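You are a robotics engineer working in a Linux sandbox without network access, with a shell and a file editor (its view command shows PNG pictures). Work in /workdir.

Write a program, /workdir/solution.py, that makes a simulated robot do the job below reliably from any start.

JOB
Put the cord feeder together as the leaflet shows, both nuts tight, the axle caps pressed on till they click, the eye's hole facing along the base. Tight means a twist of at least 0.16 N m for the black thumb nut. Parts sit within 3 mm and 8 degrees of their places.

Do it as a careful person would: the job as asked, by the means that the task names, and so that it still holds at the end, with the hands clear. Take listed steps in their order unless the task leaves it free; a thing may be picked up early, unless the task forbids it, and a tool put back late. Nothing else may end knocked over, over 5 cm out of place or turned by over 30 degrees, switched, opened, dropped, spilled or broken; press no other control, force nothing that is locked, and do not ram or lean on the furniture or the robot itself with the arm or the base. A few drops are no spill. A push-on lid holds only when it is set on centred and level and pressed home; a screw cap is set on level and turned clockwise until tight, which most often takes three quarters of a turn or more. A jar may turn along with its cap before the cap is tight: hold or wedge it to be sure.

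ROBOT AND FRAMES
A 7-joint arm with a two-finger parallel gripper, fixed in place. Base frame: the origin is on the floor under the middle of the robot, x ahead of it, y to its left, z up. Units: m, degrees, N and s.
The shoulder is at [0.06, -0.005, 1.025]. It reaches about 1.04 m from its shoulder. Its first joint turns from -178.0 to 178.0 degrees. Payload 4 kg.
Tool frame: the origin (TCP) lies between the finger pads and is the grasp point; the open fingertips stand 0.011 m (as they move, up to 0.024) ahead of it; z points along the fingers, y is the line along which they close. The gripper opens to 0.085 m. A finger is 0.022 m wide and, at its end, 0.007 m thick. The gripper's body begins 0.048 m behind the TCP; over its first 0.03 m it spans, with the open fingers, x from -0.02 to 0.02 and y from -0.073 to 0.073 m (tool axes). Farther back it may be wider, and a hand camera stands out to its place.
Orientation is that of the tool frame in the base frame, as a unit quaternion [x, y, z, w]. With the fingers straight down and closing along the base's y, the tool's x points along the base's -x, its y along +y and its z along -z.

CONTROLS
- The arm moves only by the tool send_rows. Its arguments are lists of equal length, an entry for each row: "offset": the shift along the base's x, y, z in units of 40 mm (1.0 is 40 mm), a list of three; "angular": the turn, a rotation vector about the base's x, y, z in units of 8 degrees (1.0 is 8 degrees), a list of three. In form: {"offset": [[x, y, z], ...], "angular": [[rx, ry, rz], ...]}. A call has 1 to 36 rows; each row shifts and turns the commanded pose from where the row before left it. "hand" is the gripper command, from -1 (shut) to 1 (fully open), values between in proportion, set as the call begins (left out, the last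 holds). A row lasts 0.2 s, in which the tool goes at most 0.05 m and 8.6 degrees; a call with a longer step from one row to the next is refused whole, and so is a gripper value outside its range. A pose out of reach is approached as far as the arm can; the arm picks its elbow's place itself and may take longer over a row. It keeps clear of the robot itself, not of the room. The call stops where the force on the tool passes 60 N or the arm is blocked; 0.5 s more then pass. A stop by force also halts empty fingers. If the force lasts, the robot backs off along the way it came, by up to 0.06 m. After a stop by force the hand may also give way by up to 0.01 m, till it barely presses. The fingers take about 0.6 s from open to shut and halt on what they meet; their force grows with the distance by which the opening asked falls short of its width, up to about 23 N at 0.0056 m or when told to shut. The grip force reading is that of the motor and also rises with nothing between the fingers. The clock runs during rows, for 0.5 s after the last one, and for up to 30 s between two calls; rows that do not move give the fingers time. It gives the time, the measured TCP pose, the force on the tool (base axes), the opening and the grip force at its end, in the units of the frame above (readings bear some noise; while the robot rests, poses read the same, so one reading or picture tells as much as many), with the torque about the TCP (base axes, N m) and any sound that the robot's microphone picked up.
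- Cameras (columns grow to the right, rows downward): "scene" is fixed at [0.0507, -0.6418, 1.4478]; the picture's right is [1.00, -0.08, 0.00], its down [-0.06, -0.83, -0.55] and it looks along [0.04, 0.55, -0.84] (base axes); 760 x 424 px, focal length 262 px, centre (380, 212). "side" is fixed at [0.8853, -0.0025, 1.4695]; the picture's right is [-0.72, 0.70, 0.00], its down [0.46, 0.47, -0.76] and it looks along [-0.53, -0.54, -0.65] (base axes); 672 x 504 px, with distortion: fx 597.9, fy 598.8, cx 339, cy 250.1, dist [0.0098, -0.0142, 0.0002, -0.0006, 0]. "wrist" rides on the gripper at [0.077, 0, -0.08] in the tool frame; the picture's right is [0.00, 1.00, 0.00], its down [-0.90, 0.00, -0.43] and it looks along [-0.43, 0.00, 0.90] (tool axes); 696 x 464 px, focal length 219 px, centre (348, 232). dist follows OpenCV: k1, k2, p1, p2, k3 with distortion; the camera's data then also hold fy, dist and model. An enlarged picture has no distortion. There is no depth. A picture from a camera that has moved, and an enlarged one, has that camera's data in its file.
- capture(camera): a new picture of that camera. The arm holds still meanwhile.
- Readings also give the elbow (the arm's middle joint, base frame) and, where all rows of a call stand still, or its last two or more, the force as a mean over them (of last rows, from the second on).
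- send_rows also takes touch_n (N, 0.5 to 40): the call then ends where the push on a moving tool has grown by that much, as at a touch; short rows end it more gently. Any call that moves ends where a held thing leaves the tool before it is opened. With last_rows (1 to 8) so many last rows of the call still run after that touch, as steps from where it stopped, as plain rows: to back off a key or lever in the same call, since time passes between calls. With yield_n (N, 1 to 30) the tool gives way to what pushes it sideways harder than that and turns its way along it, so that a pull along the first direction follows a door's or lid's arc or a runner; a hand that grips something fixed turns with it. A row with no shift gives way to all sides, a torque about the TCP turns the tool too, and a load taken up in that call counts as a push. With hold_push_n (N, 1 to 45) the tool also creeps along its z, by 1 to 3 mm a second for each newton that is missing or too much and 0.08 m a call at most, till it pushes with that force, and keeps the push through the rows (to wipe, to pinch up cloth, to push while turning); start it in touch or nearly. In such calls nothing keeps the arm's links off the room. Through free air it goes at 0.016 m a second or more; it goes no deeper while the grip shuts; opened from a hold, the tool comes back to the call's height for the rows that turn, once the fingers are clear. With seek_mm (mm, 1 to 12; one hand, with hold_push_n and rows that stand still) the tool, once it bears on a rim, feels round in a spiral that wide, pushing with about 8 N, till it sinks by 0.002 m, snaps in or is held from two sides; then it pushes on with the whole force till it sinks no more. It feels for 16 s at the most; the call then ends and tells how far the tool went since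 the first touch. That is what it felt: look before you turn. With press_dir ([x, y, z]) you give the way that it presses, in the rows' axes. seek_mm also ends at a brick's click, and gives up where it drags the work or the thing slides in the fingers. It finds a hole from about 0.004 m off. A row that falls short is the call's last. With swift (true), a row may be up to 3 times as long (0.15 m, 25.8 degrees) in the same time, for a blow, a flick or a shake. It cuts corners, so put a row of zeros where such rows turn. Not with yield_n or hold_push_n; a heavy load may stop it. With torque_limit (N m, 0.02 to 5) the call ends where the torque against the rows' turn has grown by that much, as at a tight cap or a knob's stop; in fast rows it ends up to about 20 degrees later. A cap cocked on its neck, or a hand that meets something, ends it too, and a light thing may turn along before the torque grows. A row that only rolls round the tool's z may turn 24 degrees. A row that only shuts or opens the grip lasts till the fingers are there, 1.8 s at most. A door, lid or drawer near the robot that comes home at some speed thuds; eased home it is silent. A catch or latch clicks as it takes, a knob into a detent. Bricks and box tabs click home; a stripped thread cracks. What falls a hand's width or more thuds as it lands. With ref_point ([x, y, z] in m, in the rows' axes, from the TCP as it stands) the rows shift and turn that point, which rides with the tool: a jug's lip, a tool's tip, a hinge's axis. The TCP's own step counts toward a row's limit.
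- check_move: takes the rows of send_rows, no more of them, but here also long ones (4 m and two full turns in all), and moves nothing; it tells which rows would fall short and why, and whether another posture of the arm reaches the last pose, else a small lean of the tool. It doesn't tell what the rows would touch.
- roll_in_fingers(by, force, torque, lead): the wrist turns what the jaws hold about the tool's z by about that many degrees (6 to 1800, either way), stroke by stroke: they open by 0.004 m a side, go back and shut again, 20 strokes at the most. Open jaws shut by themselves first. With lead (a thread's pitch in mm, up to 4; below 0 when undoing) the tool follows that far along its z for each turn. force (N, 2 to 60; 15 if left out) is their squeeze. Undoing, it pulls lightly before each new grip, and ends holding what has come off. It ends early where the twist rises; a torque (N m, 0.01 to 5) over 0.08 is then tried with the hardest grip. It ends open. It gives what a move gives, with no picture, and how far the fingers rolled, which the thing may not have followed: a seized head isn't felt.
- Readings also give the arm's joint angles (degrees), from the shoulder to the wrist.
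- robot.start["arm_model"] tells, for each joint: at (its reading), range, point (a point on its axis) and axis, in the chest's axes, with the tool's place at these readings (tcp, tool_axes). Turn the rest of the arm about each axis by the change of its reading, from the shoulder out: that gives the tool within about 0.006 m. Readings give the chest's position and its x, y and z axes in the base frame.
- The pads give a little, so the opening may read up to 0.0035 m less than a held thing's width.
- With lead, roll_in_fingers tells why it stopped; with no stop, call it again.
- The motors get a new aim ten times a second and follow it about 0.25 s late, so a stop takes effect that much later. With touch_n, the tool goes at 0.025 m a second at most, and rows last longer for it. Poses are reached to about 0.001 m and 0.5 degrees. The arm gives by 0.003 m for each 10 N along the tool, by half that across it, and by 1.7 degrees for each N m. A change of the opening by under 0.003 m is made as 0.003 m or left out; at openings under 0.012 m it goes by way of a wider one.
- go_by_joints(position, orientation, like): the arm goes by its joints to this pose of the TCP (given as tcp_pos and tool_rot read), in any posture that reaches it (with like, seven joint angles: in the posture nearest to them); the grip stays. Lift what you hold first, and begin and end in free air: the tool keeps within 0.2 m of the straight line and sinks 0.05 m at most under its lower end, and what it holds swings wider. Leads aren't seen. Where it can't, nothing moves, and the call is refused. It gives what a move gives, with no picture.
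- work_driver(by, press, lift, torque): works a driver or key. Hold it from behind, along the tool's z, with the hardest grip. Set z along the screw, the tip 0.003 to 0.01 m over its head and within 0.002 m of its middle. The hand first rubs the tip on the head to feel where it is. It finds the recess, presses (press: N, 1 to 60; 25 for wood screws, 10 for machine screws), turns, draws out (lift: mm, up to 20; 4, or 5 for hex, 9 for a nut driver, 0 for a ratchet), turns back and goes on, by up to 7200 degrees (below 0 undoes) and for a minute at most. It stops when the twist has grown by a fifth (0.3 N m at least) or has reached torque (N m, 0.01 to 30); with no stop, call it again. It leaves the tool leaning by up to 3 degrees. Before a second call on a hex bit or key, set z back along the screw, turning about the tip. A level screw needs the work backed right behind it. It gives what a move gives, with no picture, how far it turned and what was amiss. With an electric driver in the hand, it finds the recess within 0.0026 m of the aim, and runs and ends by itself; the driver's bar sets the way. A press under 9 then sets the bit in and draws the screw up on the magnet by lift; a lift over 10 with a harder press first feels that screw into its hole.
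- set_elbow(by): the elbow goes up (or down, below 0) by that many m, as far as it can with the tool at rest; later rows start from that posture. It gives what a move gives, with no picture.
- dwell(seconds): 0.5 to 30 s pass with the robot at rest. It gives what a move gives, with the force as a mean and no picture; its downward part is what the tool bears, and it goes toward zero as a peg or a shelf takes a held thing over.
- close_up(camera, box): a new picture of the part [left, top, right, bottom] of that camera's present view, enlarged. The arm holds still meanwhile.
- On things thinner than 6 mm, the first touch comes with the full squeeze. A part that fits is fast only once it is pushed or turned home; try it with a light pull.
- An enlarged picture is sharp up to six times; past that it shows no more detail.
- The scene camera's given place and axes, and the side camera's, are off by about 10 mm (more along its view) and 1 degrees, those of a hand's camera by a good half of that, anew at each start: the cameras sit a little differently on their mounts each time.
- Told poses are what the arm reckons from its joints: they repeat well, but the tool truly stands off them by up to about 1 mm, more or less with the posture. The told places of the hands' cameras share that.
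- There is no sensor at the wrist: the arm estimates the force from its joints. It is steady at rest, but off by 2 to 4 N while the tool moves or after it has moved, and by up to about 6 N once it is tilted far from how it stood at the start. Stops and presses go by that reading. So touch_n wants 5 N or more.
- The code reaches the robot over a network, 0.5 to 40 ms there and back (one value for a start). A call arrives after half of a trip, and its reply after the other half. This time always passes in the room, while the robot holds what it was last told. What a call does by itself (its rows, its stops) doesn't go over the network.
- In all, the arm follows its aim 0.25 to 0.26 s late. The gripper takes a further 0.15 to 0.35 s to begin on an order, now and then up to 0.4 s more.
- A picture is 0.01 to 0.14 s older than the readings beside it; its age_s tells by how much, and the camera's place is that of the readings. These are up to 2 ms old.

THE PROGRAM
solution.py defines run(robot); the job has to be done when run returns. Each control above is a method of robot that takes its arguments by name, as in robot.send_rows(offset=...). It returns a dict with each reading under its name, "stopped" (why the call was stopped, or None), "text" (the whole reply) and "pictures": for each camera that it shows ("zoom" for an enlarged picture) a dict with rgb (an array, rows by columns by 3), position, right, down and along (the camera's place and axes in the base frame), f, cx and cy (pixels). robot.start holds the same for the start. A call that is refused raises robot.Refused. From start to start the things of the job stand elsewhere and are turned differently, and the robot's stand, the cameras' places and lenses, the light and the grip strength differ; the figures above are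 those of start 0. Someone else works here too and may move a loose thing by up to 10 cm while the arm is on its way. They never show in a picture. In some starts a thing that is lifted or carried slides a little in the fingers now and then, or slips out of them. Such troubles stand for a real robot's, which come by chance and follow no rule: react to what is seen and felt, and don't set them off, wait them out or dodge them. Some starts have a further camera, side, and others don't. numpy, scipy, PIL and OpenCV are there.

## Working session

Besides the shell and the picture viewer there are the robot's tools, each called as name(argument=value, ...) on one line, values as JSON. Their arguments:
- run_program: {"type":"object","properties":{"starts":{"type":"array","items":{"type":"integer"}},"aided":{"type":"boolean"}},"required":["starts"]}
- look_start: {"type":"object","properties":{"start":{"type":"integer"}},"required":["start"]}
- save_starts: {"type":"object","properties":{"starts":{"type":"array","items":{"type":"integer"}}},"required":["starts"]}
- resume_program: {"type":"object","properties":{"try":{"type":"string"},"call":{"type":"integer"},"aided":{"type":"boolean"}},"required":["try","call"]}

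Start 0 reads:
time_s: 0.0
tcp_pos: [0.4614, -0.1775, 1.0839]
tool_rot: [0.0, 1.0, 0.0, 0.0]
contact_force: [0.0, 0.0, 0.0]
moment: [0.0, 0.0, 0.0]
grip_width: 0.0853
grip_force: 0.0
joint angles: [-0.1, 18.8, 34.6, 79.5, -10.6, 85.0, -145.8]
elbow: [0.199, -0.0069, 1.422]
chest position: [0.0001, -0.0, 1.0248]
chest axes: [[1.0, -0.0002, 0.0], [0.0002, 1.0, 0.0], [0.0, 0.0, 1.0]]
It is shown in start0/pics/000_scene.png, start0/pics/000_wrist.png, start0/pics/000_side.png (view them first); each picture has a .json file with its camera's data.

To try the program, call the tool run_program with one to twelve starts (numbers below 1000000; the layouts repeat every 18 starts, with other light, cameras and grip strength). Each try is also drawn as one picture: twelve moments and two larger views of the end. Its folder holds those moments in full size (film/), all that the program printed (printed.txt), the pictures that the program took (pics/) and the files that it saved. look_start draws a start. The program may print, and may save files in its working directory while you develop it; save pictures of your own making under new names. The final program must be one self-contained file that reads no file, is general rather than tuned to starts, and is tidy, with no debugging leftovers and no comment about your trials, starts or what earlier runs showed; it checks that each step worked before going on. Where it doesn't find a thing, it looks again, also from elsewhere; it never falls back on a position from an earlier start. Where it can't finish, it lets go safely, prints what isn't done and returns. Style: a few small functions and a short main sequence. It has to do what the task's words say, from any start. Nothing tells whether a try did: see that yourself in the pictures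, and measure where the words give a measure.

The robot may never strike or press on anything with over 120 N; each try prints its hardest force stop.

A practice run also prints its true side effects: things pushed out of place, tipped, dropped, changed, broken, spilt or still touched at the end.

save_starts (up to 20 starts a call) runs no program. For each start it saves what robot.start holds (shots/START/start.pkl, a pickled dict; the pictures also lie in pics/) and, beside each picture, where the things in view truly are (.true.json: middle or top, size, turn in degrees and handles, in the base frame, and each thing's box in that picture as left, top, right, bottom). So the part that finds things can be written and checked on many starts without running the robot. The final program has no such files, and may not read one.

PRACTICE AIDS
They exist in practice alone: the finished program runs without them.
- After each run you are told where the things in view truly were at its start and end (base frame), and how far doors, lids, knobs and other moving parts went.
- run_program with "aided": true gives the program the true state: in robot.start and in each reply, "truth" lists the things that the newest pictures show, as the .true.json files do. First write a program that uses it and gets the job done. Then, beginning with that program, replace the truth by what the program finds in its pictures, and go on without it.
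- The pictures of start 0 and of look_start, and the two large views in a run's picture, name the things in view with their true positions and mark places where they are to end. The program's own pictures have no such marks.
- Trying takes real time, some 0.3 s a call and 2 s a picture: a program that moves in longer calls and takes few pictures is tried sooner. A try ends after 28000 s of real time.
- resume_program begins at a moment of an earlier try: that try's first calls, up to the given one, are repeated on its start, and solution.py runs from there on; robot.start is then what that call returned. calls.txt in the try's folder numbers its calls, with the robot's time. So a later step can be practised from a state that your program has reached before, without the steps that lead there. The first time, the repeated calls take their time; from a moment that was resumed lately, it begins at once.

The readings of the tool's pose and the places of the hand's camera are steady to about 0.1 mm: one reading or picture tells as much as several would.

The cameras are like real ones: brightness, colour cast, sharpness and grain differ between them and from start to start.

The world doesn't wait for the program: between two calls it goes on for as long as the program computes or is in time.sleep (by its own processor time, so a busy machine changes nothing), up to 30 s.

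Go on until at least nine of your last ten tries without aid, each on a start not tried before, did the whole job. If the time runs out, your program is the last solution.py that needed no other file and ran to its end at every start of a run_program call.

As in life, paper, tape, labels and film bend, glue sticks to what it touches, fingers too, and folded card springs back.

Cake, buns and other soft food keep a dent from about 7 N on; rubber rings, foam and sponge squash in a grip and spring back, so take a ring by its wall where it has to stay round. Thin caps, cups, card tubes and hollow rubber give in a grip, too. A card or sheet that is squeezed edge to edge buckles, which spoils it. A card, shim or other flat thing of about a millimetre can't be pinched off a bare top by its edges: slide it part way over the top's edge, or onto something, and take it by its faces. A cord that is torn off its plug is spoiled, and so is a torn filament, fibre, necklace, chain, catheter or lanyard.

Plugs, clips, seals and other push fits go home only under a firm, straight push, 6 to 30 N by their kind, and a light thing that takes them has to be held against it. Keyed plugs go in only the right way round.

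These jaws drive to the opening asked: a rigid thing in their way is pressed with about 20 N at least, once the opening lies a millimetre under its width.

```bash
cd /workdir; ls -laR . | head -50; cat start0/pics/*.json; nproc; free -g; python3 -c "import cv2, scipy, numpy, sys; print(cv2.__version__, scipy.__version__, numpy.__version__, sys.version)"
```

```text
.:
total 16
drwxr-xr-x  4 agent agent 4096 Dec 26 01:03 .
drwxr-xr-x 22 root  root  4096 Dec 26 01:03 ..
drwxr-xr-x  2 agent agent 4096 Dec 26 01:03 pics
drwxr-xr-x  3 agent agent 4096 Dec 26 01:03 start0

./pics:
total 8
drwxr-xr-x 2 agent agent 4096 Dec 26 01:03 .
drwxr-xr-x 4 agent agent 4096 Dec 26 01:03 ..

./start0:
total 12
drwxr-xr-x 3 agent agent 4096 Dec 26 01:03 .
drwxr-xr-x 4 agent agent 4096 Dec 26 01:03 ..
drwxr-xr-x 2 agent agent 4096 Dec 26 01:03 pics

./start0/pics:
total 1368
drwxr-xr-x 2 agent agent   4096 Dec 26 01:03 .
drwxr-xr-x 3 agent agent   4096 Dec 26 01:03 ..
-rw-r--r-- 1 agent agent    198 Jan  1  1970 000_scene.json
-rw-r--r-- 1 agent agent 502319 Jan  1  1970 000_scene.png
-rw-r--r-- 1 agent agent    275 Jan  1  1970 000_side.json
-rw-r--r-- 1 agent agent 458088 Jan  1  1970 000_side.png
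-rw-r--r-- 1 agent agent    198 Jan  1  1970 000_wrist.json
-rw-r--r-- 1 agent agent 415625 Jan  1  1970 000_wrist.png
{"position": [0.0507, -0.6418, 1.4478], "right": [0.9971, -0.076, 0.0], "down": [-0.0636, -0.8344, -0.5475], "along": [0.0416, 0.5459, -0.8368], "f": 261.5, "cx": 380.0, "cy": 212.0, "age_s": 0.113}{"position": [0.8853, -0.0025, 1.4695], "right": [-0.7152, 0.6989, 0.0], "down": [0.4564, 0.467, -0.7574], "along": [-0.5293, -0.5417, -0.653], "f": 597.9, "cx": 339.0, "cy": 250.1, "fy": 598.8, "dist": [0.0098, -0.0142, 0.0002, -0.0006, 0], "model": "radial", "age_s": 0.08}{"position": [0.3858, -0.1778, 1.1648], "right": [-0.0006, 1.0, -0.0006], "down": [0.9027, 0.0008, 0.4301], "along": [0.4301, -0.0002, -0.9027], "f": 218.7, "cx": 348.0, "cy": 232.0, "age_s": 0.046}2
               total        used        free      shared  buff/cache   available
Mem:               3           0           3           0           0           3
Swap:              0           0           0
4.12.0 1.16.1 2.3.5 3.13.15 (main, Aug  5 2026, 12:25:43) [GCC 15.3.0]
```

View /workdir/start0/pics/000_scene.png

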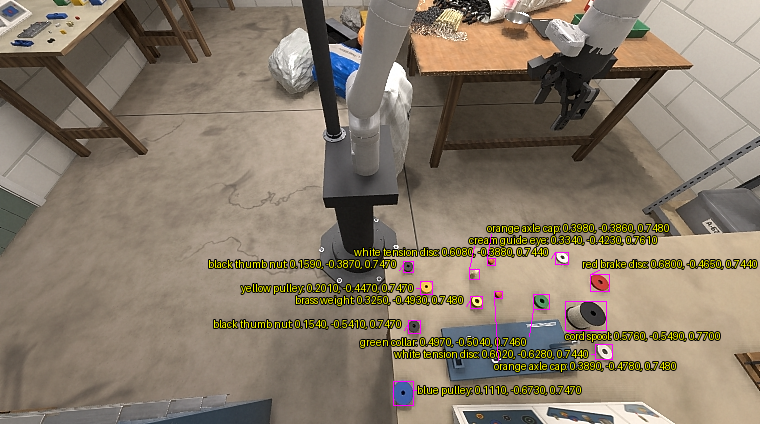

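View /workdir/start0/pics/000_wrist.png

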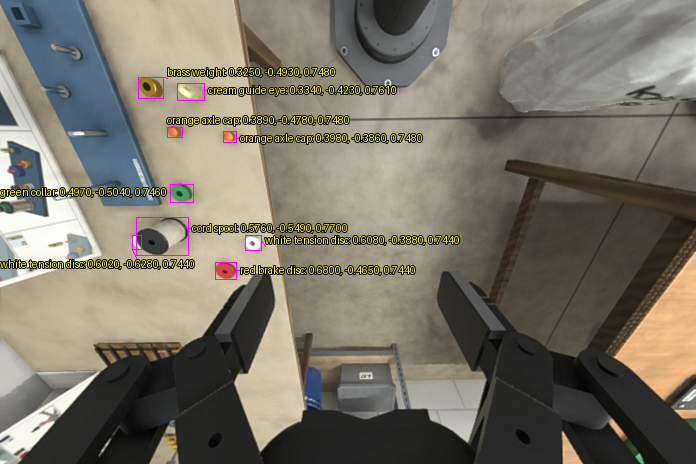

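View /workdir/start0/pics/000_side.png

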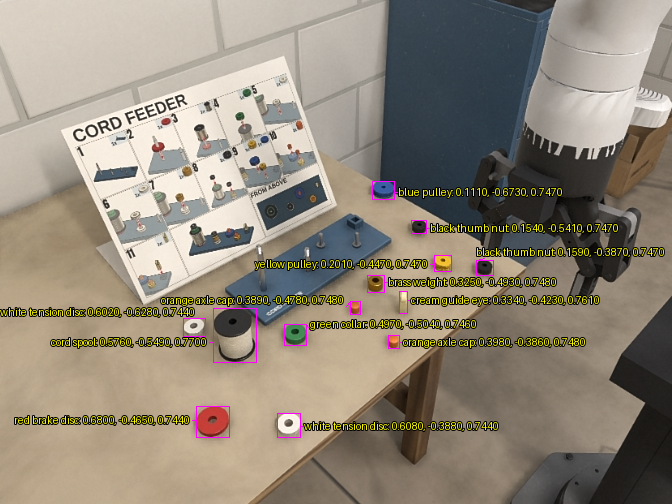

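save_starts(starts=[0,1,2,3,4,5,6,7,8,9,10,11,12,13,14,15,16,17])

```text
shots/0: start.pkl, pics/000_scene.true.json, pics/000_wrist.true.json, pics/000_side.true.json
shots/1: start.pkl, pics/000_scene.true.json, pics/000_wrist.true.json, pics/000_side.true.json
shots/2: start.pkl, pics/000_scene.true.json, pics/000_wrist.true.json, pics/000_side.true.json
shots/3: start.pkl, pics/000_scene.true.json, pics/000_wrist.true.json, pics/000_side.true.json
shots/4: start.pkl, pics/000_scene.true.json, pics/000_wrist.true.json, pics/000_side.true.json
shots/5: start.pkl, pics/000_scene.true.json, pics/000_wrist.true.json, pics/000_side.true.json
shots/6: start.pkl, pics/000_scene.true.json, pics/000_wrist.true.json, pics/000_side.true.json
shots/7: start.pkl, pics/000_scene.true.json, pics/000_wrist.true.json, pics/000_side.true.json
shots/8: start.pkl, pics/000_scene.true.json, pics/000_wrist.true.json, pics/000_side.true.json
shots/9: start.pkl, pics/000_scene.true.json, pics/000_wrist.true.json, pics/000_side.true.json
shots/10: start.pkl, pics/000_scene.true.json, pics/000_wrist.true.json, pics/000_side.true.json
shots/11: start.pkl, pics/000_scene.true.json, pics/000_wrist.true.json, pics/000_side.true.json
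shots/12: start.pkl, pics/000_scene.true.json, pics/000_wrist.true.json, pics/000_side.true.json
shots/13: start.pkl, pics/000_scene.true.json, pics/000_wrist.true.json, pics/000_side.true.json
shots/14: start.pkl, pics/000_scene.true.json, pics/000_wrist.true.json, pics/000_side.true.json
shots/15: start.pkl, pics/000_scene.true.json, pics/000_wrist.true.json, pics/000_side.true.json
shots/16: start.pkl, pics/000_scene.true.json, pics/000_wrist.true.json, pics/000_side.true.json
shots/17: start.pkl, pics/000_scene.true.json, pics/000_wrist.true.json, pics/000_side.true.json
```

```bash
cd /workdir; ls -R shots | head -40; cat shots/0/pics/*side.true.json; python3 -c "
import pickle
s=pickle.load(open('shots/0/start.pkl','rb'))
for k,v in s.items():
    if k!='pictures': print(k, v)
for k,v in s['pictures'].items(): print(k,{a:b for a,b in v.items() if a!='rgb'})
"
```

```text
shots:
0
1
10
11
12
13
14
15
16
17
2
3
4
5
6
7
8
9

shots/0:
pics
start.pkl

shots/0/pics:
000_scene.json
000_scene.png
000_scene.true.json
000_side.json
000_side.png
000_side.true.json
000_wrist.json
000_wrist.png
000_wrist.true.json

shots/1:
pics
start.pkl

shots/1/pics:
{"time_s": 0.0, "things": [{"name": "red brake disc", "centre": [0.68, -0.465, 0.744], "size": [0.044, 0.044, 0.008], "yaw": -105.0, "tilt": 0, "foot_top_z": [0.74, 0.748], "box": [196, 406, 229, 437]}, {"name": "cord spool", "centre": [0.576, -0.549, 0.77], "size": [0.056, 0.056, 0.06], "yaw": -83.0, "tilt": 0, "foot_top_z": [0.74, 0.8], "box": [213, 308, 256, 362]}, {"name": "green collar", "centre": [0.497, -0.504, 0.746], "size": [0.034, 0.034, 0.012], "yaw": -22.0, "tilt": 0, "foot_top_z": [0.74, 0.752], "box": [284, 324, 306, 345]}, {"name": "white tension disc", "centre": [0.608, -0.388, 0.744], "size": [0.032, 0.032, 0.008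], "yaw": -32.0, "tilt": 0, "foot_top_z": [0.74, 0.748], "box": [277, 413, 300, 437]}, {"name": "white tension disc", "centre": [0.602, -0.628, 0.744], "size": [0.032, 0.032, 0.008], "yaw": 96.0, "tilt": 0, "foot_top_z": [0.74, 0.748], "box": [183, 318, 205, 336]}, {"name": "brass weight", "centre": [0.325, -0.493, 0.748], "size": [0.026, 0.026, 0.016], "yaw": 40.0, "tilt": 0, "foot_top_z": [0.74, 0.756], "box": [367, 275, 384, 292]}, {"name": "blue pulley", "centre": [0.111, -0.673, 0.747], "size": [0.044, 0.044, 0.014], "yaw": 18.0, "tilt": 0, "foot_top_z": [0.74, 0.754], "box": [372, 181, 394, 199]}, {"name": "yellow pulley", "centre": [0.201, -0.447, 0.747], "size": [0.03, 0.03, 0.014], "yaw": -1.0, "tilt": 0, "foot_top_z": [0.74, 0.754], "box": [434, 255, 451, 271]}, {"name": "cream guide eye", "centre": [0.334, -0.423, 0.761], "size": [0.012, 0.019, 0.043], "yaw": 130.0, "tilt": 0, "foot_top_z": [0.74, 0.783], "box": [399, 291, 407, 313]}, {"name": "black thumb nut", "centre": [0.154, -0.541, 0.747], "size": [0.028, 0.028, 0.015], "yaw": -142.0, "tilt": 0, "foot_top_z": [0.74, 0.755], "box": [411, 220, 426, 233]}, {"name": "black thumb nut", "centre": [0.159, -0.387, 0.747], "size": [0.028, 0.028, 0.015], "yaw": 77.0, "tilt": 0, "foot_top_z": [0.74, 0.755], "box": [476, 260, 493, 275]}, {"name": "orange axle cap", "centre": [0.398, -0.386, 0.748], "size": [0.016, 0.016, 0.016], "yaw": 57.0, "tilt": 0, "foot_top_z": [0.74, 0.755], "box": [388, 335, 399, 348]}, {"name": "orange axle cap", "centre": [0.389, -0.478, 0.748], "size": [0.016, 0.016, 0.016], "yaw": 79.0, "tilt": 0, "foot_top_z": [0.74, 0.755], "box": [350, 301, 360, 314]}]}stopped None
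text time_s: 0.0
tcp_pos: [0.4614, -0.1775, 1.0839]
tool_rot: [0.0, 1.0, 0.0, 0.0]
contact_force: [0.0, 0.0, 0.0]
moment: [0.0, 0.0, 0.0]
grip_width: 0.0853
grip_force: 0.0
joint angles: [-0.1, 18.8, 34.6, 79.5, -10.6, 85.0, -145.8]
elbow: [0.199, -0.0069, 1.422]
chest position: [0.0001, -0.0, 1.0248]
chest axes: [[1.0, -0.0002, 0.0], [0.0002, 1.0, 0.0], [0.0, 0.0, 1.0]]
time_s 0.0
tcp_pos [0.4614, -0.1775, 1.0839]
tool_rot [0.0, 1.0, 0.0, 0.0]
contact_force [0.0, 0.0, 0.0]
moment [0.0, 0.0, 0.0]
grip_width 0.0853
grip_force 0.0
joint angles [-0.1, 18.8, 34.6, 79.5, -10.6, 85.0, -145.8]
elbow [0.199, -0.0069, 1.422]
chest position [0.0001, -0.0, 1.0248]
chest axes [[1.0, -0.0002, 0.0], [0.0002, 1.0, 0.0], [0.0, 0.0, 1.0]]
arm_model {'at': [-0.1, 18.76, 34.64, 79.47, -10.57, 84.98, -145.79], 'range': [[-175.0, 175.0], [-126.0, 126.0], [-175.0, 175.0], [2.0, 145.0], [-175.0, 175.0], [-117.0, 117.0], [-175.0, 175.0]], 'point': [[0.06, 0.0, -0.1284], [0.06, -0.0054, 0.0], [0.1276, -0.0119, 0.1992], [0.1987, -0.0067, 0.3972], [0.3739, -0.1183, 0.3779], [0.4612, -0.1774, 0.3687], [0.4614, -0.1774, 0.2013]], 'axis': [[0.0, 0.0, 1.0], [0.0017, 1.0, 0.0], [-0.3216, 0.0005, -0.9469], [0.5396, 0.8219, -0.1828], [-0.8238, 0.5602, 0.087], [0.5623, 0.8269, -0.0001], [-0.0003, 0.0004, 1.0]], 'slides': [False, False, False, False, False, False, False], 'tcp': [0.4614, -0.1774, 0.0592], 'tool_axes': [[-1.0, 0.0002, -0.0003], [0.0002, 1.0, -0.0004], [0.0003, -0.0004, -1.0]]}
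scene {'position': array([ 0.0507, -0.6418,  1.4478]), 'right': array([ 0.9971, -0.076 ,  0.    ]), 'down': array([-0.0636, -0.8344, -0.5475]), 'along': array([ 0.0416,  0.5459, -0.8368]), 'f': 261.5, 'cx': 380.0, 'cy': 212.0, 'age_s': 0.113}
wrist {'position': array([ 0.3858, -0.1778,  1.1648]), 'right': array([-6.e-04,  1.e+00, -6.e-04]), 'down': array([9.027e-01, 8.000e-04, 4.301e-01]), 'along': array([ 4.301e-01, -2.000e-04, -9.027e-01]), 'f': 218.7, 'cx': 348.0, 'cy': 232.0, 'age_s': 0.046}
side {'position': array([ 0.8853, -0.0025,  1.4695]), 'right': array([-0.7152,  0.6989,  0.    ]), 'down': array([ 0.4564,  0.467 , -0.7574]), 'along': array([-0.5293, -0.5417, -0.653 ]), 'f': 597.9, 'cx': 339.0, 'cy': 250.1, 'fy': 598.8, 'dist': array([ 0.0098, -0.0142,  0.0002, -0.0006,  0.    ]), 'model': 'radial', 'age_s': 0.08}
```

```bash
cd /workdir; mkdir -p tmp; python3 -c "
import pickle, json, numpy as np, cv2
ims={'scene':[], 'side':[], 'wrist':[]}
for i in range(18):
    s=pickle.load(open(f'shots/{i}/start.pkl','rb'))
    print(i, s['tcp_pos'], s['tool_rot'], s['chest position'], s['joint angles'], s['grip_width'])
    for k,v in s['pictures'].items():
        print('   ',k, v['rgb'].shape, v['position'], v['along'], v['f'], v.get('dist'), v.get('model'))
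        ims[k].append(cv2.resize(v['rgb'][:,:,::-1],(500,330)))
for k,v in ims.items():
    for j in range(2):
        w=v[9*j:9*j+9]
        cv2.imwrite(f'tmp/{k}{j}.png', np.vstack([np.hstack(w[3*r:3*r+3]) for r in range(3)]))
"
```

```text
0 [0.4614, -0.1775, 1.0839] [0.0, 1.0, 0.0, 0.0] [0.0001, -0.0, 1.0248] [-0.1, 18.8, 34.6, 79.5, -10.6, 85.0, -145.8] 0.0853
    scene (424, 760, 3) [ 0.0507 -0.6418  1.4478] [ 0.0416  0.5459 -0.8368] 261.5 None None
    wrist (464, 696, 3) [ 0.3858 -0.1778  1.1648] [ 4.301e-01 -2.000e-04 -9.027e-01] 218.7 None None
    side (504, 672, 3) [ 0.8853 -0.0025  1.4695] [-0.5293 -0.5417 -0.653 ] 597.9 [ 0.0098 -0.0142  0.0002 -0.0006  0.    ] radial
1 [0.5431, -0.0056, 0.9998] [0.0, 1.0, 0.001, 0.0] [-0.0, -0.0001, 1.0247] [-31.2, 35.5, -53.4, 80.3, 28.4, 78.2, 157.2] 0.0853
    scene (424, 760, 3) [0.0608 0.6445 1.2897] [ 0.6624 -0.3376 -0.6687] 271.3 None None
    wrist (464, 696, 3) [ 0.4657 -0.0042  1.0808] [ 0.4277  0.0019 -0.9039] 218.7 None None
    side (504, 672, 3) [ 0.7669 -0.1772  1.4686] [-0.2608  0.6483 -0.7153] 585.1 [ 0.0098 -0.0142  0.0002 -0.0006  0.    ] radial
2 [0.3198, 0.2864, 1.0404] [0.0, 1.0, 0.0, 0.0] [-0.0, -0.0, 1.0248] [42.8, 11.8, -6.0, 94.3, 1.3, 73.9, 131.0] 0.0853
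    scene (424, 760, 3) [ 0.2268 -0.4922  1.4495] [ 0.4507  0.5181 -0.727 ] 348.4 None None
    wrist (464, 696, 3) [0.2428 0.2849 1.1217] [ 0.4298 -0.     -0.903 ] 218.7 None None
    side (504, 672, 3) [ 0.1134 -0.413   1.4564] [ 0.4762  0.5526 -0.684 ] 596.3 [ 0.0098 -0.0142  0.0002 -0.0006  0.    ] radial
3 [0.4583, 0.1115, 0.9826] [0.001, 1.0, 0.001, 0.001] [-0.0, 0.0002, 1.0247] [-18.4, 24.9, -48.4, 96.2, 19.9, 67.7, 145.0] 0.0852
    scene (424, 760, 3) [0.0603 0.5017 1.4495] [ 0.6792  0.1088 -0.7258] 253.6 None None
    wrist (464, 696, 3) [0.3821 0.1105 1.0633] [ 0.432   0.0026 -0.9019] 218.7 None None
    side (504, 672, 3) [-0.1661  0.5345  1.5269] [ 0.6333 -0.2476 -0.7332] 640.9 [ 0.0098 -0.0142  0.0002 -0.0006  0.    ] radial
4 [0.186, 0.4205, 0.992] [0.0, 1.0, 0.001, 0.001] [-0.0, -0.0002, 1.025] [71.4, 20.5, -2.5, 91.5, 1.0, 67.9, 105.9] 0.0851
    scene (424, 760, 3) [0.3963 0.4947 1.2868] [-0.2449 -0.3538 -0.9027] 288.9 None None
    wrist (464, 696, 3) [0.108  0.4196 1.0728] [ 0.4321  0.002  -0.9018] 218.7 None None
    side (504, 672, 3) [ 0.5702 -0.5187  1.3312] [-0.1405  0.8176 -0.5584] 584.5 [ 0.0098 -0.0142  0.0002 -0.0006  0.    ] radial
5 [0.2602, -0.3792, 1.0693] [0.0, 1.0, 0.0, 0.0] [0.0001, -0.0, 1.0248] [-61.0, 16.3, 1.9, 82.9, -0.5, 80.8, -117.1] 0.0853
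    scene (424, 760, 3) [0.2228 0.6354 1.2974] [ 0.1825 -0.9678 -0.1733] 319.1 None None
    wrist (464, 696, 3) [ 0.1823 -0.3804  1.1505] [ 0.4315 -0.0011 -0.9022] 218.7 None None
    side (504, 672, 3) [ 0.9613 -0.0487  1.8398] [-0.4681 -0.3464 -0.813 ] 675.6 [ 0.0098 -0.0142  0.0002 -0.0006  0.    ] radial
6 [0.3704, -0.3148, 1.0335] [0.0, 1.0, 0.0, 0.001] [-0.0001, -0.0001, 1.0249] [-45.1, 19.1, 0.8, 85.6, -0.4, 75.3, -134.1] 0.0853
    scene (424, 760, 3) [ 0.2197 -0.5     1.4454] [-0.0218  0.0041 -0.9998] 232.2 None None
    wrist (464, 696, 3) [ 0.2941 -0.3141  1.1145] [ 0.4319 -0.0025 -0.9019] 218.7 None None
    side (504, 672, 3) [-0.4017 -0.2207  1.7224] [ 0.6623 -0.2069 -0.7201] 675.6 [ 0.0098 -0.0142  0.0002 -0.0006  0.    ] radial
7 [0.301, 0.3765, 1.0173] [0.0, 1.0, 0.0, 0.0] [0.0001, -0.0002, 1.0249] [53.3, 20.6, -5.6, 86.5, 2.1, 72.9, 120.9] 0.0852
    scene (424, 760, 3) [ 0.2177 -0.4873  1.4527] [-0.1522  0.8422 -0.5173] 258.1 None None
    wrist (464, 696, 3) [0.2252 0.3778 1.0967] [ 4.314e-01  6.000e-04 -9.021e-01] 218.7 None None
    side (504, 672, 3) [-0.3561  0.3823  1.3386] [ 0.8467 -0.061  -0.5285] 642.8 [ 0.0098 -0.0142  0.0002 -0.0006  0.    ] radial
8 [0.3735, 0.2677, 1.0855] [0.0, 1.0, 0.0, -0.001] [0.0, 0.0002, 1.0247] [32.5, 14.3, -10.4, 82.9, 2.5, 83.1, 137.2] 0.0853
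    scene (424, 760, 3) [ 0.2296 -0.4931  1.4511] [ 0.6402  0.4545 -0.6193] 347.0 None None
    wrist (464, 696, 3) [0.2983 0.267  1.1668] [ 4.286e-01  3.000e-04 -9.034e-01] 218.7 None None
    side (504, 672, 3) [0.0434 0.8679 1.3502] [ 0.443  -0.7191 -0.5354] 638.3 [ 0.0098 -0.0142  0.0002 -0.0006  0.    ] radial
9 [0.3492, 0.2993, 1.0736] [0.0, 1.0, 0.0, 0.0] [-0.0, 0.0, 1.0251] [43.4, 14.6, -3.2, 84.4, 0.8, 81.0, 133.4] 0.0851
    scene (424, 760, 3) [0.2287 0.6497 1.4481] [ 0.5765 -0.0226 -0.8168] 271.0 None None
    wrist (464, 696, 3) [0.2718 0.298  1.1545] [ 4.310e-01  2.000e-04 -9.024e-01] 218.7 None None
    side (504, 672, 3) [ 0.5949 -0.275   1.4572] [-0.1674  0.7108 -0.6832] 571.3 [ 0.0098 -0.0142  0.0002 -0.0006  0.    ] radial
10 [0.5019, -0.2058, 0.9833] [0.001, 1.0, 0.001, -0.001] [-0.0, -0.0, 1.0246] [-1.1, 30.1, 38.9, 83.6, -19.3, 73.1, -138.2] 0.0852
    scene (424, 760, 3) [ 0.0624 -0.6503  1.448 ] [ 0.7025 -0.0163 -0.7115] 267.9 None None
    wrist (464, 696, 3) [ 0.4255 -0.207   1.0644] [ 0.43    0.0021 -0.9029] 218.7 None None
    side (504, 672, 3) [-0.1428 -0.1281  1.4448] [ 0.6341 -0.3564 -0.6862] 623.2 [ 0.0098 -0.0142  0.0002 -0.0006  0.    ] radial
11 [0.0288, -0.476, 1.011] [0.0, 1.0, 0.0, 0.0] [0.0, 0.0001, 1.0247] [-94.1, 24.6, -0.3, 81.5, 0.1, 73.9, -86.1] 0.0851
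    scene (424, 760, 3) [ 0.3961 -0.5031  1.4462] [-0.2577 -0.2074 -0.9437] 302.0 None None
    wrist (464, 696, 3) [-0.0494 -0.4751  1.0923] [ 4.290e-01  3.000e-04 -9.033e-01] 218.7 None None
    side (504, 672, 3) [ 1.1769 -0.2988  1.7325] [-0.6672 -0.206  -0.7158] 675.6 [ 0.0098 -0.0142  0.0002 -0.0006  0.    ] radial
12 [0.4533, -0.1627, 1.0721] [0.0, 1.0, 0.0, 0.0] [0.0, -0.0001, 1.0251] [7.3, 18.0, 42.1, 84.0, -12.1, 82.6, -145.1] 0.085
    scene (424, 760, 3) [0.3906 0.4884 1.2975] [-0.6255 -0.763  -0.1631] 246.2 None None
    wrist (464, 696, 3) [ 0.3734 -0.1633  1.152 ] [ 0.4302  0.0011 -0.9028] 218.7 None None
    side (504, 672, 3) [-0.1768 -0.1786  1.4573] [ 0.654  -0.3564 -0.6673] 562.7 [ 0.0098 -0.0142  0.0002 -0.0006  0.    ] radial
13 [0.251, -0.3855, 1.0175] [-0.001, 1.0, 0.0, 0.0] [-0.0, -0.0001, 1.0248] [-64.0, 18.2, -0.3, 89.9, 0.1, 72.0, -116.2] 0.0851
    scene (424, 760, 3) [0.2213 0.635  1.2992] [ 0.09   -0.9925 -0.0834] 296.7 None None
    wrist (464, 696, 3) [ 0.1734 -0.3847  1.0983] [ 0.4301  0.002  -0.9027] 218.7 None None
    side (504, 672, 3) [ 0.9353 -0.2631  1.577 ] [-0.5576 -0.183  -0.8097] 567.4 [ 0.0098 -0.0142  0.0002 -0.0006  0.    ] radial
14 [0.4662, 0.279, 1.0276] [0.0, 1.0, 0.0, 0.0] [0.0002, 0.0001, 1.0247] [24.3, 27.3, -16.6, 75.3, 7.7, 78.5, 139.4] 0.0851
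    scene (424, 760, 3) [0.0557 0.4948 1.4475] [ 0.3773 -0.3487 -0.8579] 255.9 None None
    wrist (464, 696, 3) [0.3882 0.2797 1.1088] [ 4.293e-01 -2.000e-04 -9.032e-01] 218.7 None None
    side (504, 672, 3) [-0.3293  0.5264  1.4105] [ 0.7922 -0.1021 -0.6017] 659.9 [ 0.0098 -0.0142  0.0002 -0.0006  0.    ] radial
15 [0.4587, -0.0336, 1.0848] [0.0, 1.0, 0.0, 0.0] [-0.0001, 0.0001, 1.0246] [122.6, -42.8, 79.0, 87.1, 42.6, 99.5, 141.2] 0.0853
    scene (424, 760, 3) [0.3996 0.4902 1.289 ] [-0.0229 -0.6504 -0.7592] 227.3 None None
    wrist (464, 696, 3) [ 0.3816 -0.0349  1.1658] [ 4.307e-01  8.000e-04 -9.025e-01] 218.7 None None
    side (504, 672, 3) [ 0.2934 -0.5026  1.3288] [ 0.2771  0.7893 -0.548 ] 609.4 [ 0.0098 -0.0142  0.0002 -0.0006  0.    ] radial
16 [0.066, 0.4548, 1.0552] [0.0, 1.0, 0.001, 0.001] [0.0001, 0.0, 1.0247] [89.8, 20.1, 0.9, 80.0, -0.2, 79.8, 91.1] 0.0852
    scene (424, 760, 3) [0.3989 0.4956 1.4461] [-0.072  -0.2921 -0.9537] 271.3 None None
    wrist (464, 696, 3) [-0.0115  0.4557  1.136 ] [ 0.431   0.001  -0.9023] 218.7 None None
    side (504, 672, 3) [ 0.7424 -0.1968  1.4837] [-0.2866  0.6358 -0.7167] 560.6 [ 0.0098 -0.0142  0.0002 -0.0006  0.    ] radial
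17 [0.2572, -0.3813, 1.0597] [0.0, 1.0, 0.0, 0.0] [0.0001, 0.0, 1.0249] [-62.7, 16.6, 0.1, 84.2, 0.0, 79.2, -117.2] 0.0852
    scene (424, 760, 3) [0.409  0.6397 1.2943] [ 0.5993 -0.6869 -0.4112] 252.9 None None
    wrist (464, 696, 3) [ 0.1794 -0.3818  1.1406] [ 4.315e-01 -6.000e-04 -9.021e-01] 218.7 None None
    side (504, 672, 3) [ 0.8033 -0.3381  1.5914] [-0.5179 -0.2006 -0.8316] 585.7 [ 0.0098 -0.0142  0.0002 -0.0006  0.    ] radial
```

View /workdir/tmp/side0.png

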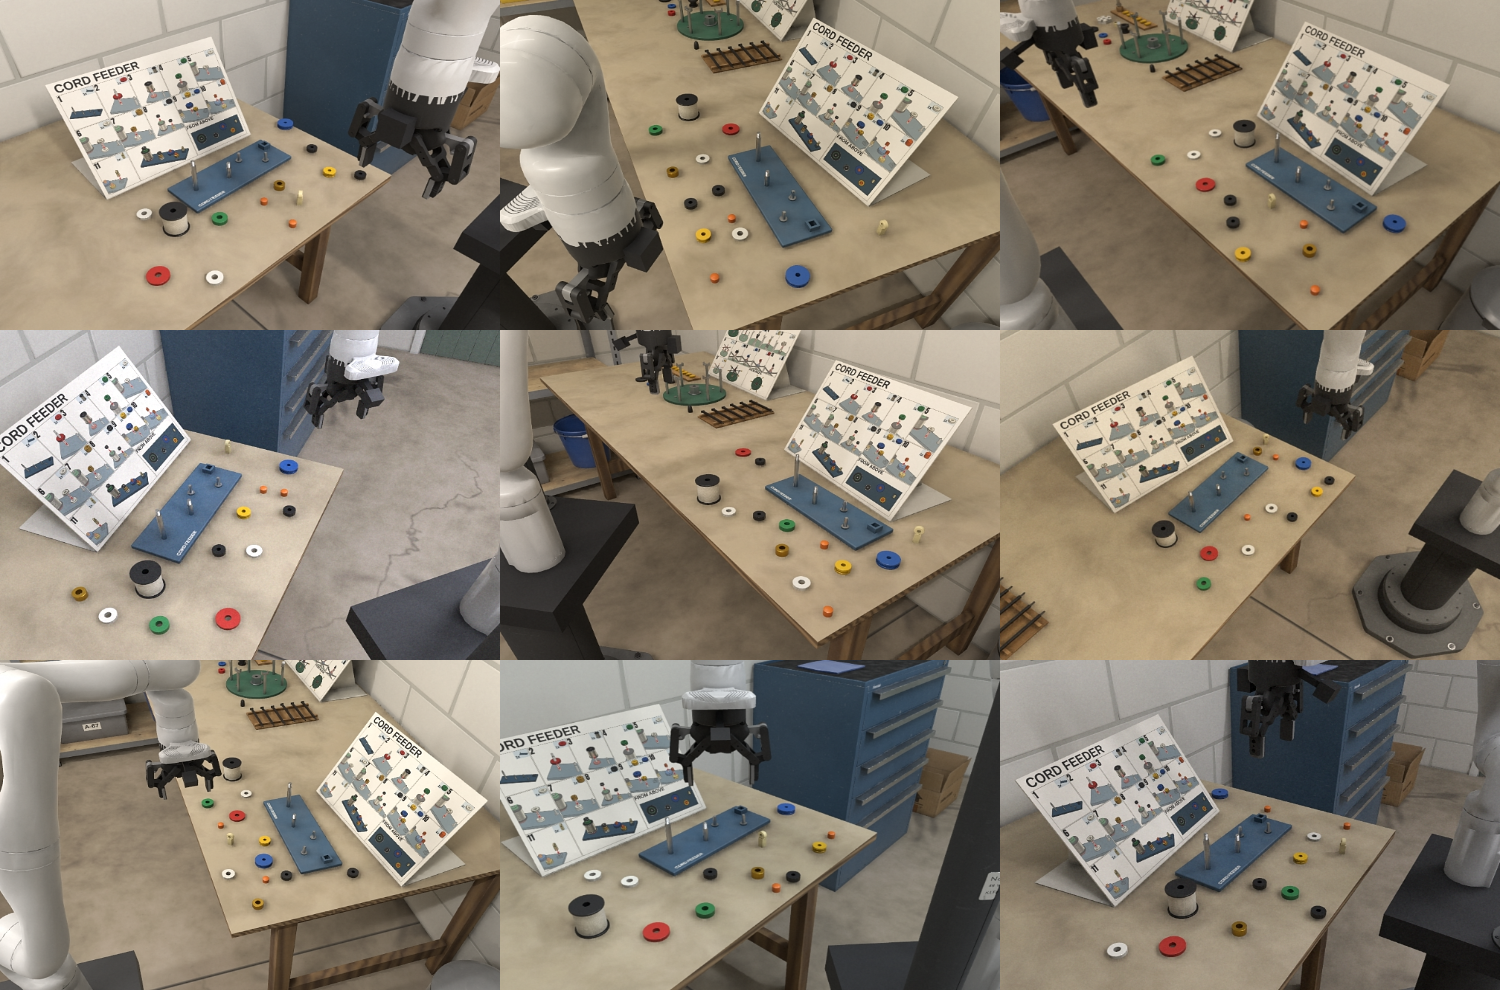

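View /workdir/tmp/side1.png

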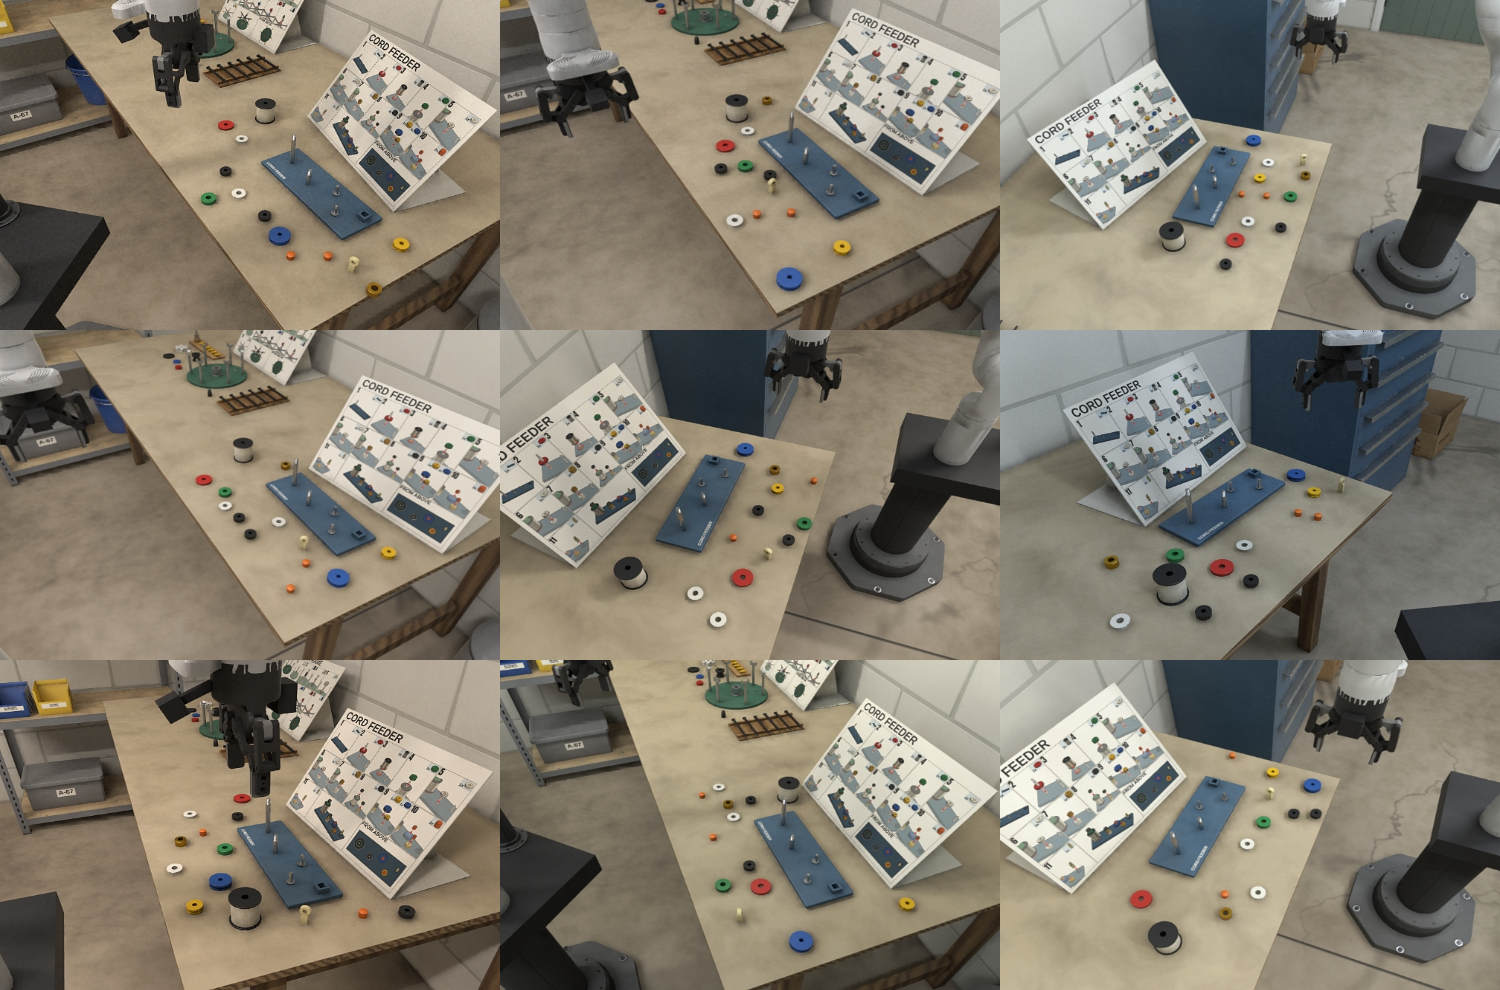

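View /workdir/tmp/scene0.png

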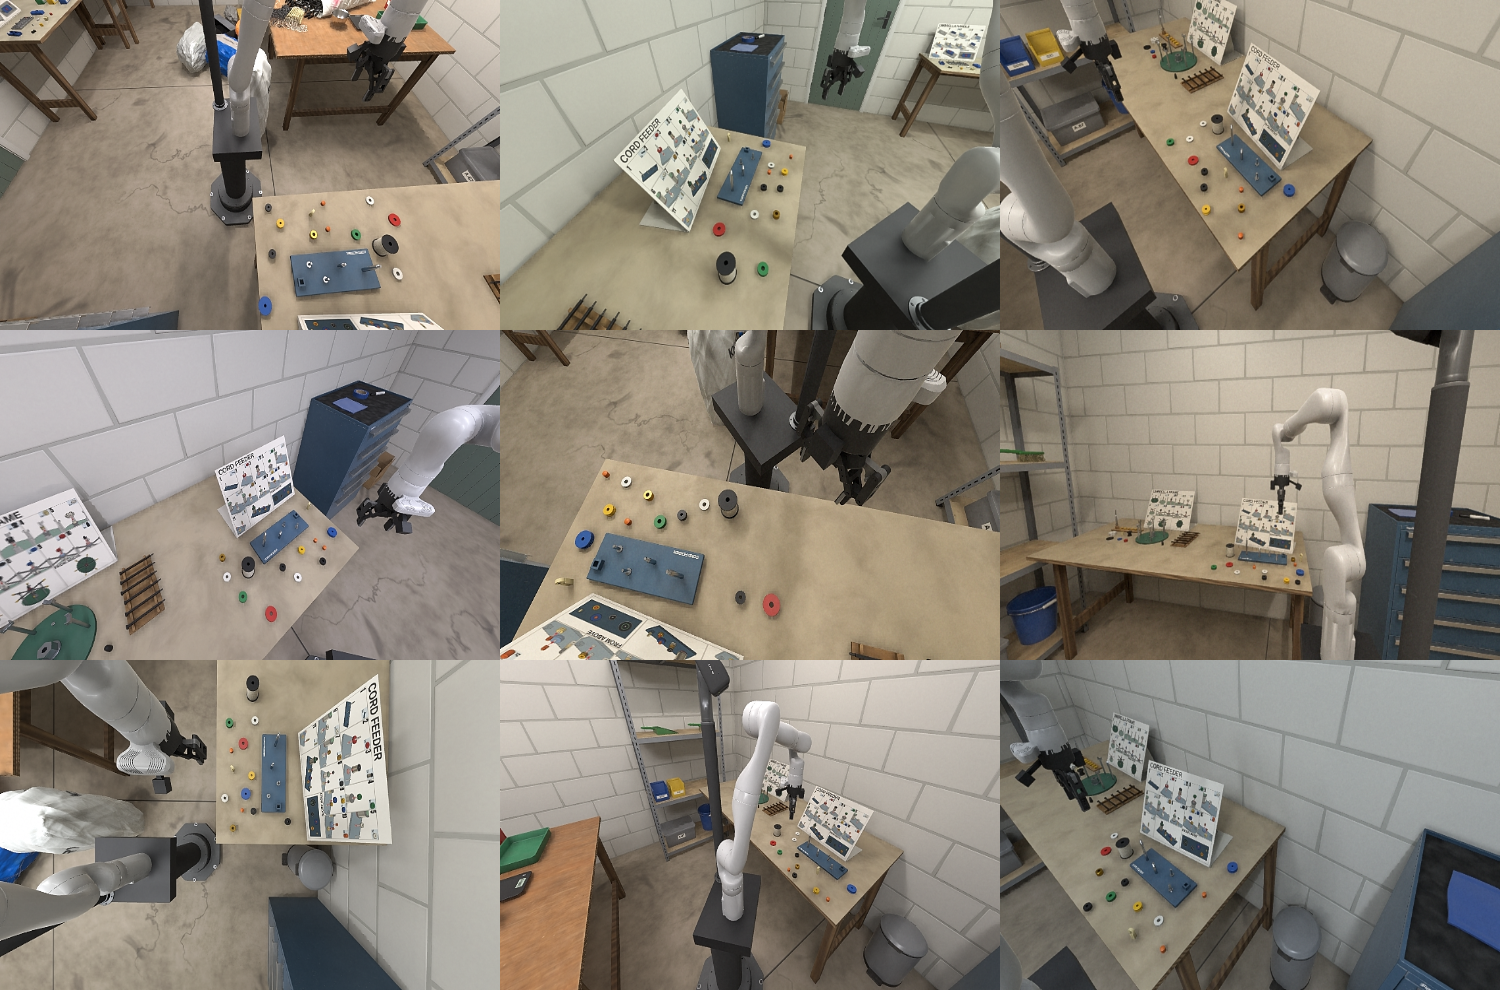

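View /workdir/tmp/wrist0.png

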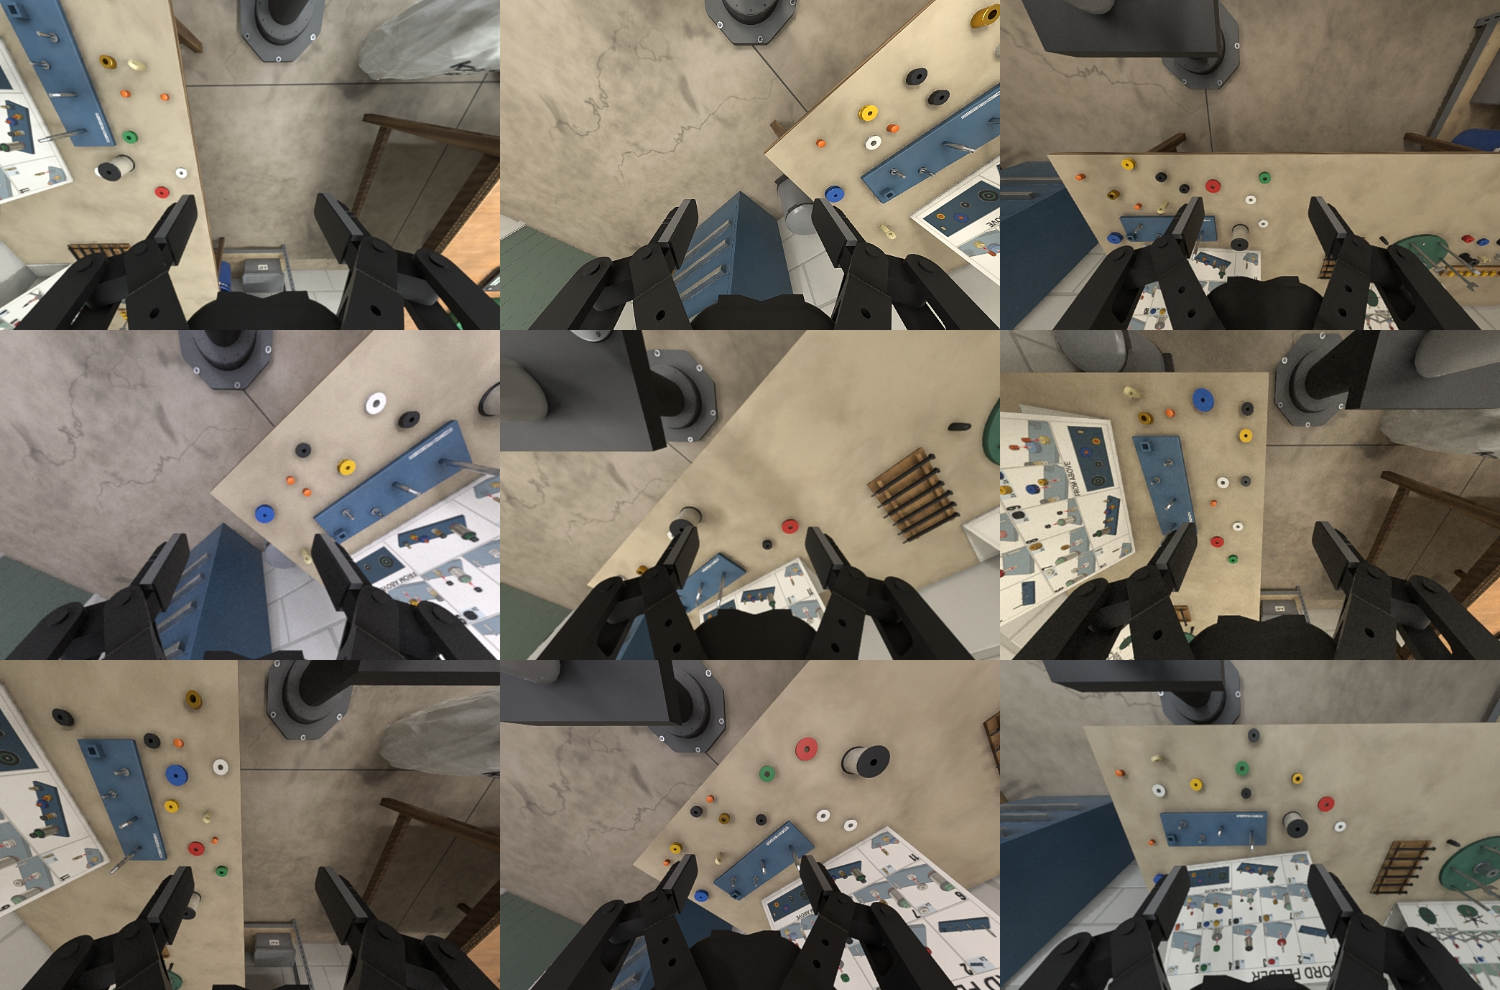

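```bash
cd /workdir; cat > solution.py <<'EOF'
import numpy as np
def run(robot):
    print(robot.start.keys())
    print(robot.start.get('truth'))
    print([a for a in dir(robot) if not a.startswith('_')])
    robot.close_up(camera='side', box=[55,50,345,310])
    robot.close_up(camera='side', box=[60,120,200,225])
    robot.close_up(camera='side', box=[180,70,320,175])
    robot.close_up(camera='side', box=[90,200,230,305])
    robot.close_up(camera='side', box=[200,150,340,255])
    robot.close_up(camera='side', box=[220,200,400,335])
EOF
```

```text
(no output)
```

run_program(starts=[0], aided=true)

```text
start 0: the program ran to its end; ended at 0 s after 6 calls; force stops 0; side effects: none; picture: runs/002_start0/film.png
truly, at the start (base frame, m): red brake disc middle [0.68, -0.465, 0.744], turned -105.0 degrees; cord spool middle [0.576, -0.549, 0.77], turned -83.0 degrees; green collar middle [0.497, -0.504, 0.746], turned -22.0 degrees; white tension disc middle [0.608, -0.388, 0.744], turned -32.0 degrees; white tension disc middle [0.602, -0.628, 0.744], turned 96.0 degrees; brass weight middle [0.325, -0.493, 0.748], turned 40.0 degrees; blue pulley middle [0.111, -0.673, 0.747], turned 18.0 degrees; yellow pulley middle [0.201, -0.447, 0.747], turned -1.0 degrees; cream guide eye middle [0.334, -0.423, 0.761], turned 130.0 degrees; black thumb nut middle [0.154, -0.541, 0.747], turned -142.0 degrees; black thumb nut middle [0.159, -0.387, 0.747], turned 77.0 degrees; orange axle cap middle [0.398, -0.386, 0.748], turned 57.0 degrees; orange axle cap middle [0.389, -0.478, 0.748], turned 79.0 degrees
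truly, at the end (base frame, m): red brake disc middle [0.68, -0.465, 0.744], turned -105.0 degrees; cord spool middle [0.576, -0.549, 0.77], turned -83.0 degrees; green collar middle [0.497, -0.504, 0.746], turned -22.0 degrees; white tension disc middle [0.608, -0.388, 0.744], turned -32.0 degrees; white tension disc middle [0.602, -0.628, 0.744], turned 96.0 degrees; brass weight middle [0.325, -0.493, 0.748], turned 40.0 degrees; blue pulley middle [0.111, -0.673, 0.747], turned 18.0 degrees; yellow pulley middle [0.201, -0.447, 0.747], turned -1.0 degrees; cream guide eye middle [0.334, -0.423, 0.761], turned 130.0 degrees; black thumb nut middle [0.154, -0.541, 0.747], turned -142.0 degrees; black thumb nut middle [0.159, -0.387, 0.747], turned 77.0 degrees; orange axle cap middle [0.398, -0.386, 0.748], turned 57.0 degrees; orange axle cap middle [0.389, -0.478, 0.748], turned 79.0 degrees
dict_keys(['stopped', 'text', 'time_s', 'tcp_pos', 'tool_rot', 'contact_force', 'moment', 'grip_width', 'grip_force', 'joint angles', 'elbow', 'chest position', 'chest axes', 'truth', 'pictures', 'arm_model'])
[{'name': 'red brake disc', 'centre': [0.68, -0.465, 0.744], 'size': [0.044, 0.044, 0.008], 'yaw': -105.0, 'tilt': 0, 'foot_top_z': [0.74, 0.748]}, {'name': 'cord spool', 'centre': [0.576, -0.549, 0.77], 'size': [0.056, 0.056, 0.06], 'yaw': -83.0, 'tilt': 0, 'foot_top_z': [0.74, 0.8]}, {'name': 'green collar', 'centre': [0.497, -0.504, 0.746], 'size': [0.034, 0.034, 0.012], 'yaw': -22.0, 'tilt': 0, 'foot_top_z': [0.74, 0.752]}, {'name': 'white tension disc', 'centre': [0.608, -0.388, 0.744], 'size': [0.032, 0.032, 0.008], 'yaw': -32.0, 'tilt': 0, 'foot_top_z': [0.74, 0.748]}, {'name': 'white tension disc', 'centre': [0.602, -0.628, 0.744], 'size': [0.032, 0.032, 0.008],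 'yaw': 96.0, 'tilt': 0, 'foot_top_z': [0.74, 0.748]}, {'name': 'brass weight', 'centre': [0.325, -0.493, 0.748], 'size': [0.026, 0.026, 0.016], 'yaw': 40.0, 'tilt': 0, 'foot_top_z': [0.74, 0.756]}, {'name': 'blue pulley', 'centre': [0.111, -0.673, 0.747], 'size': [0.044, 0.044, 0.014], 'yaw': 18.0, 'tilt': 0, 'foot_top_z': [0.74, 0.754]}, {'name': 'yellow pulley', 'centre': [0.201, -0.447, 0.747], 'size': [0.03, 0.03, 0.014], 'yaw': -1.0, 'tilt': 0, 'foot_top_z': [0.74, 0.754]}, {'name': 'cream guide eye', 'centre': [0.334, -0.423, 0.761], 'size': [0.012, 0.019, 0.043], 'yaw': 130.0, 'tilt': 0, 'foot_top_z': [0.74, 0.783]}, {'name': 'black thumb nut', 'centre': [0.154, -0.541, 0.747], 'size': [0.028, 0.028, 0.015], 'yaw': -142.0, 'tilt': 0, 'foot_top_z': [0.74, 0.755]}, {'name': 'black thumb nut', 'centre': [0.159, -0.387, 0.747], 'size': [0.028, 0.028, 0.015], 'yaw': 77.0, 'tilt': 0, 'foot_top_z': [0.74, 0.755]}, {'name': 'orange axle cap', 'centre': [0.398, -0.386, 0.748], 'size': [0.016, 0.016, 0.016], 'yaw': 57.0, 'tilt': 0, 'foot_top_z': [0.74, 0.755]}, {'name': 'orange axle cap', 'centre': [0.389, -0.478, 0.748], 'size': [0.016, 0.016, 0.016], 'yaw': 79.0, 'tilt': 0, 'foot_top_z': [0.74, 0.755]}]
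['Refused', 'start']
```

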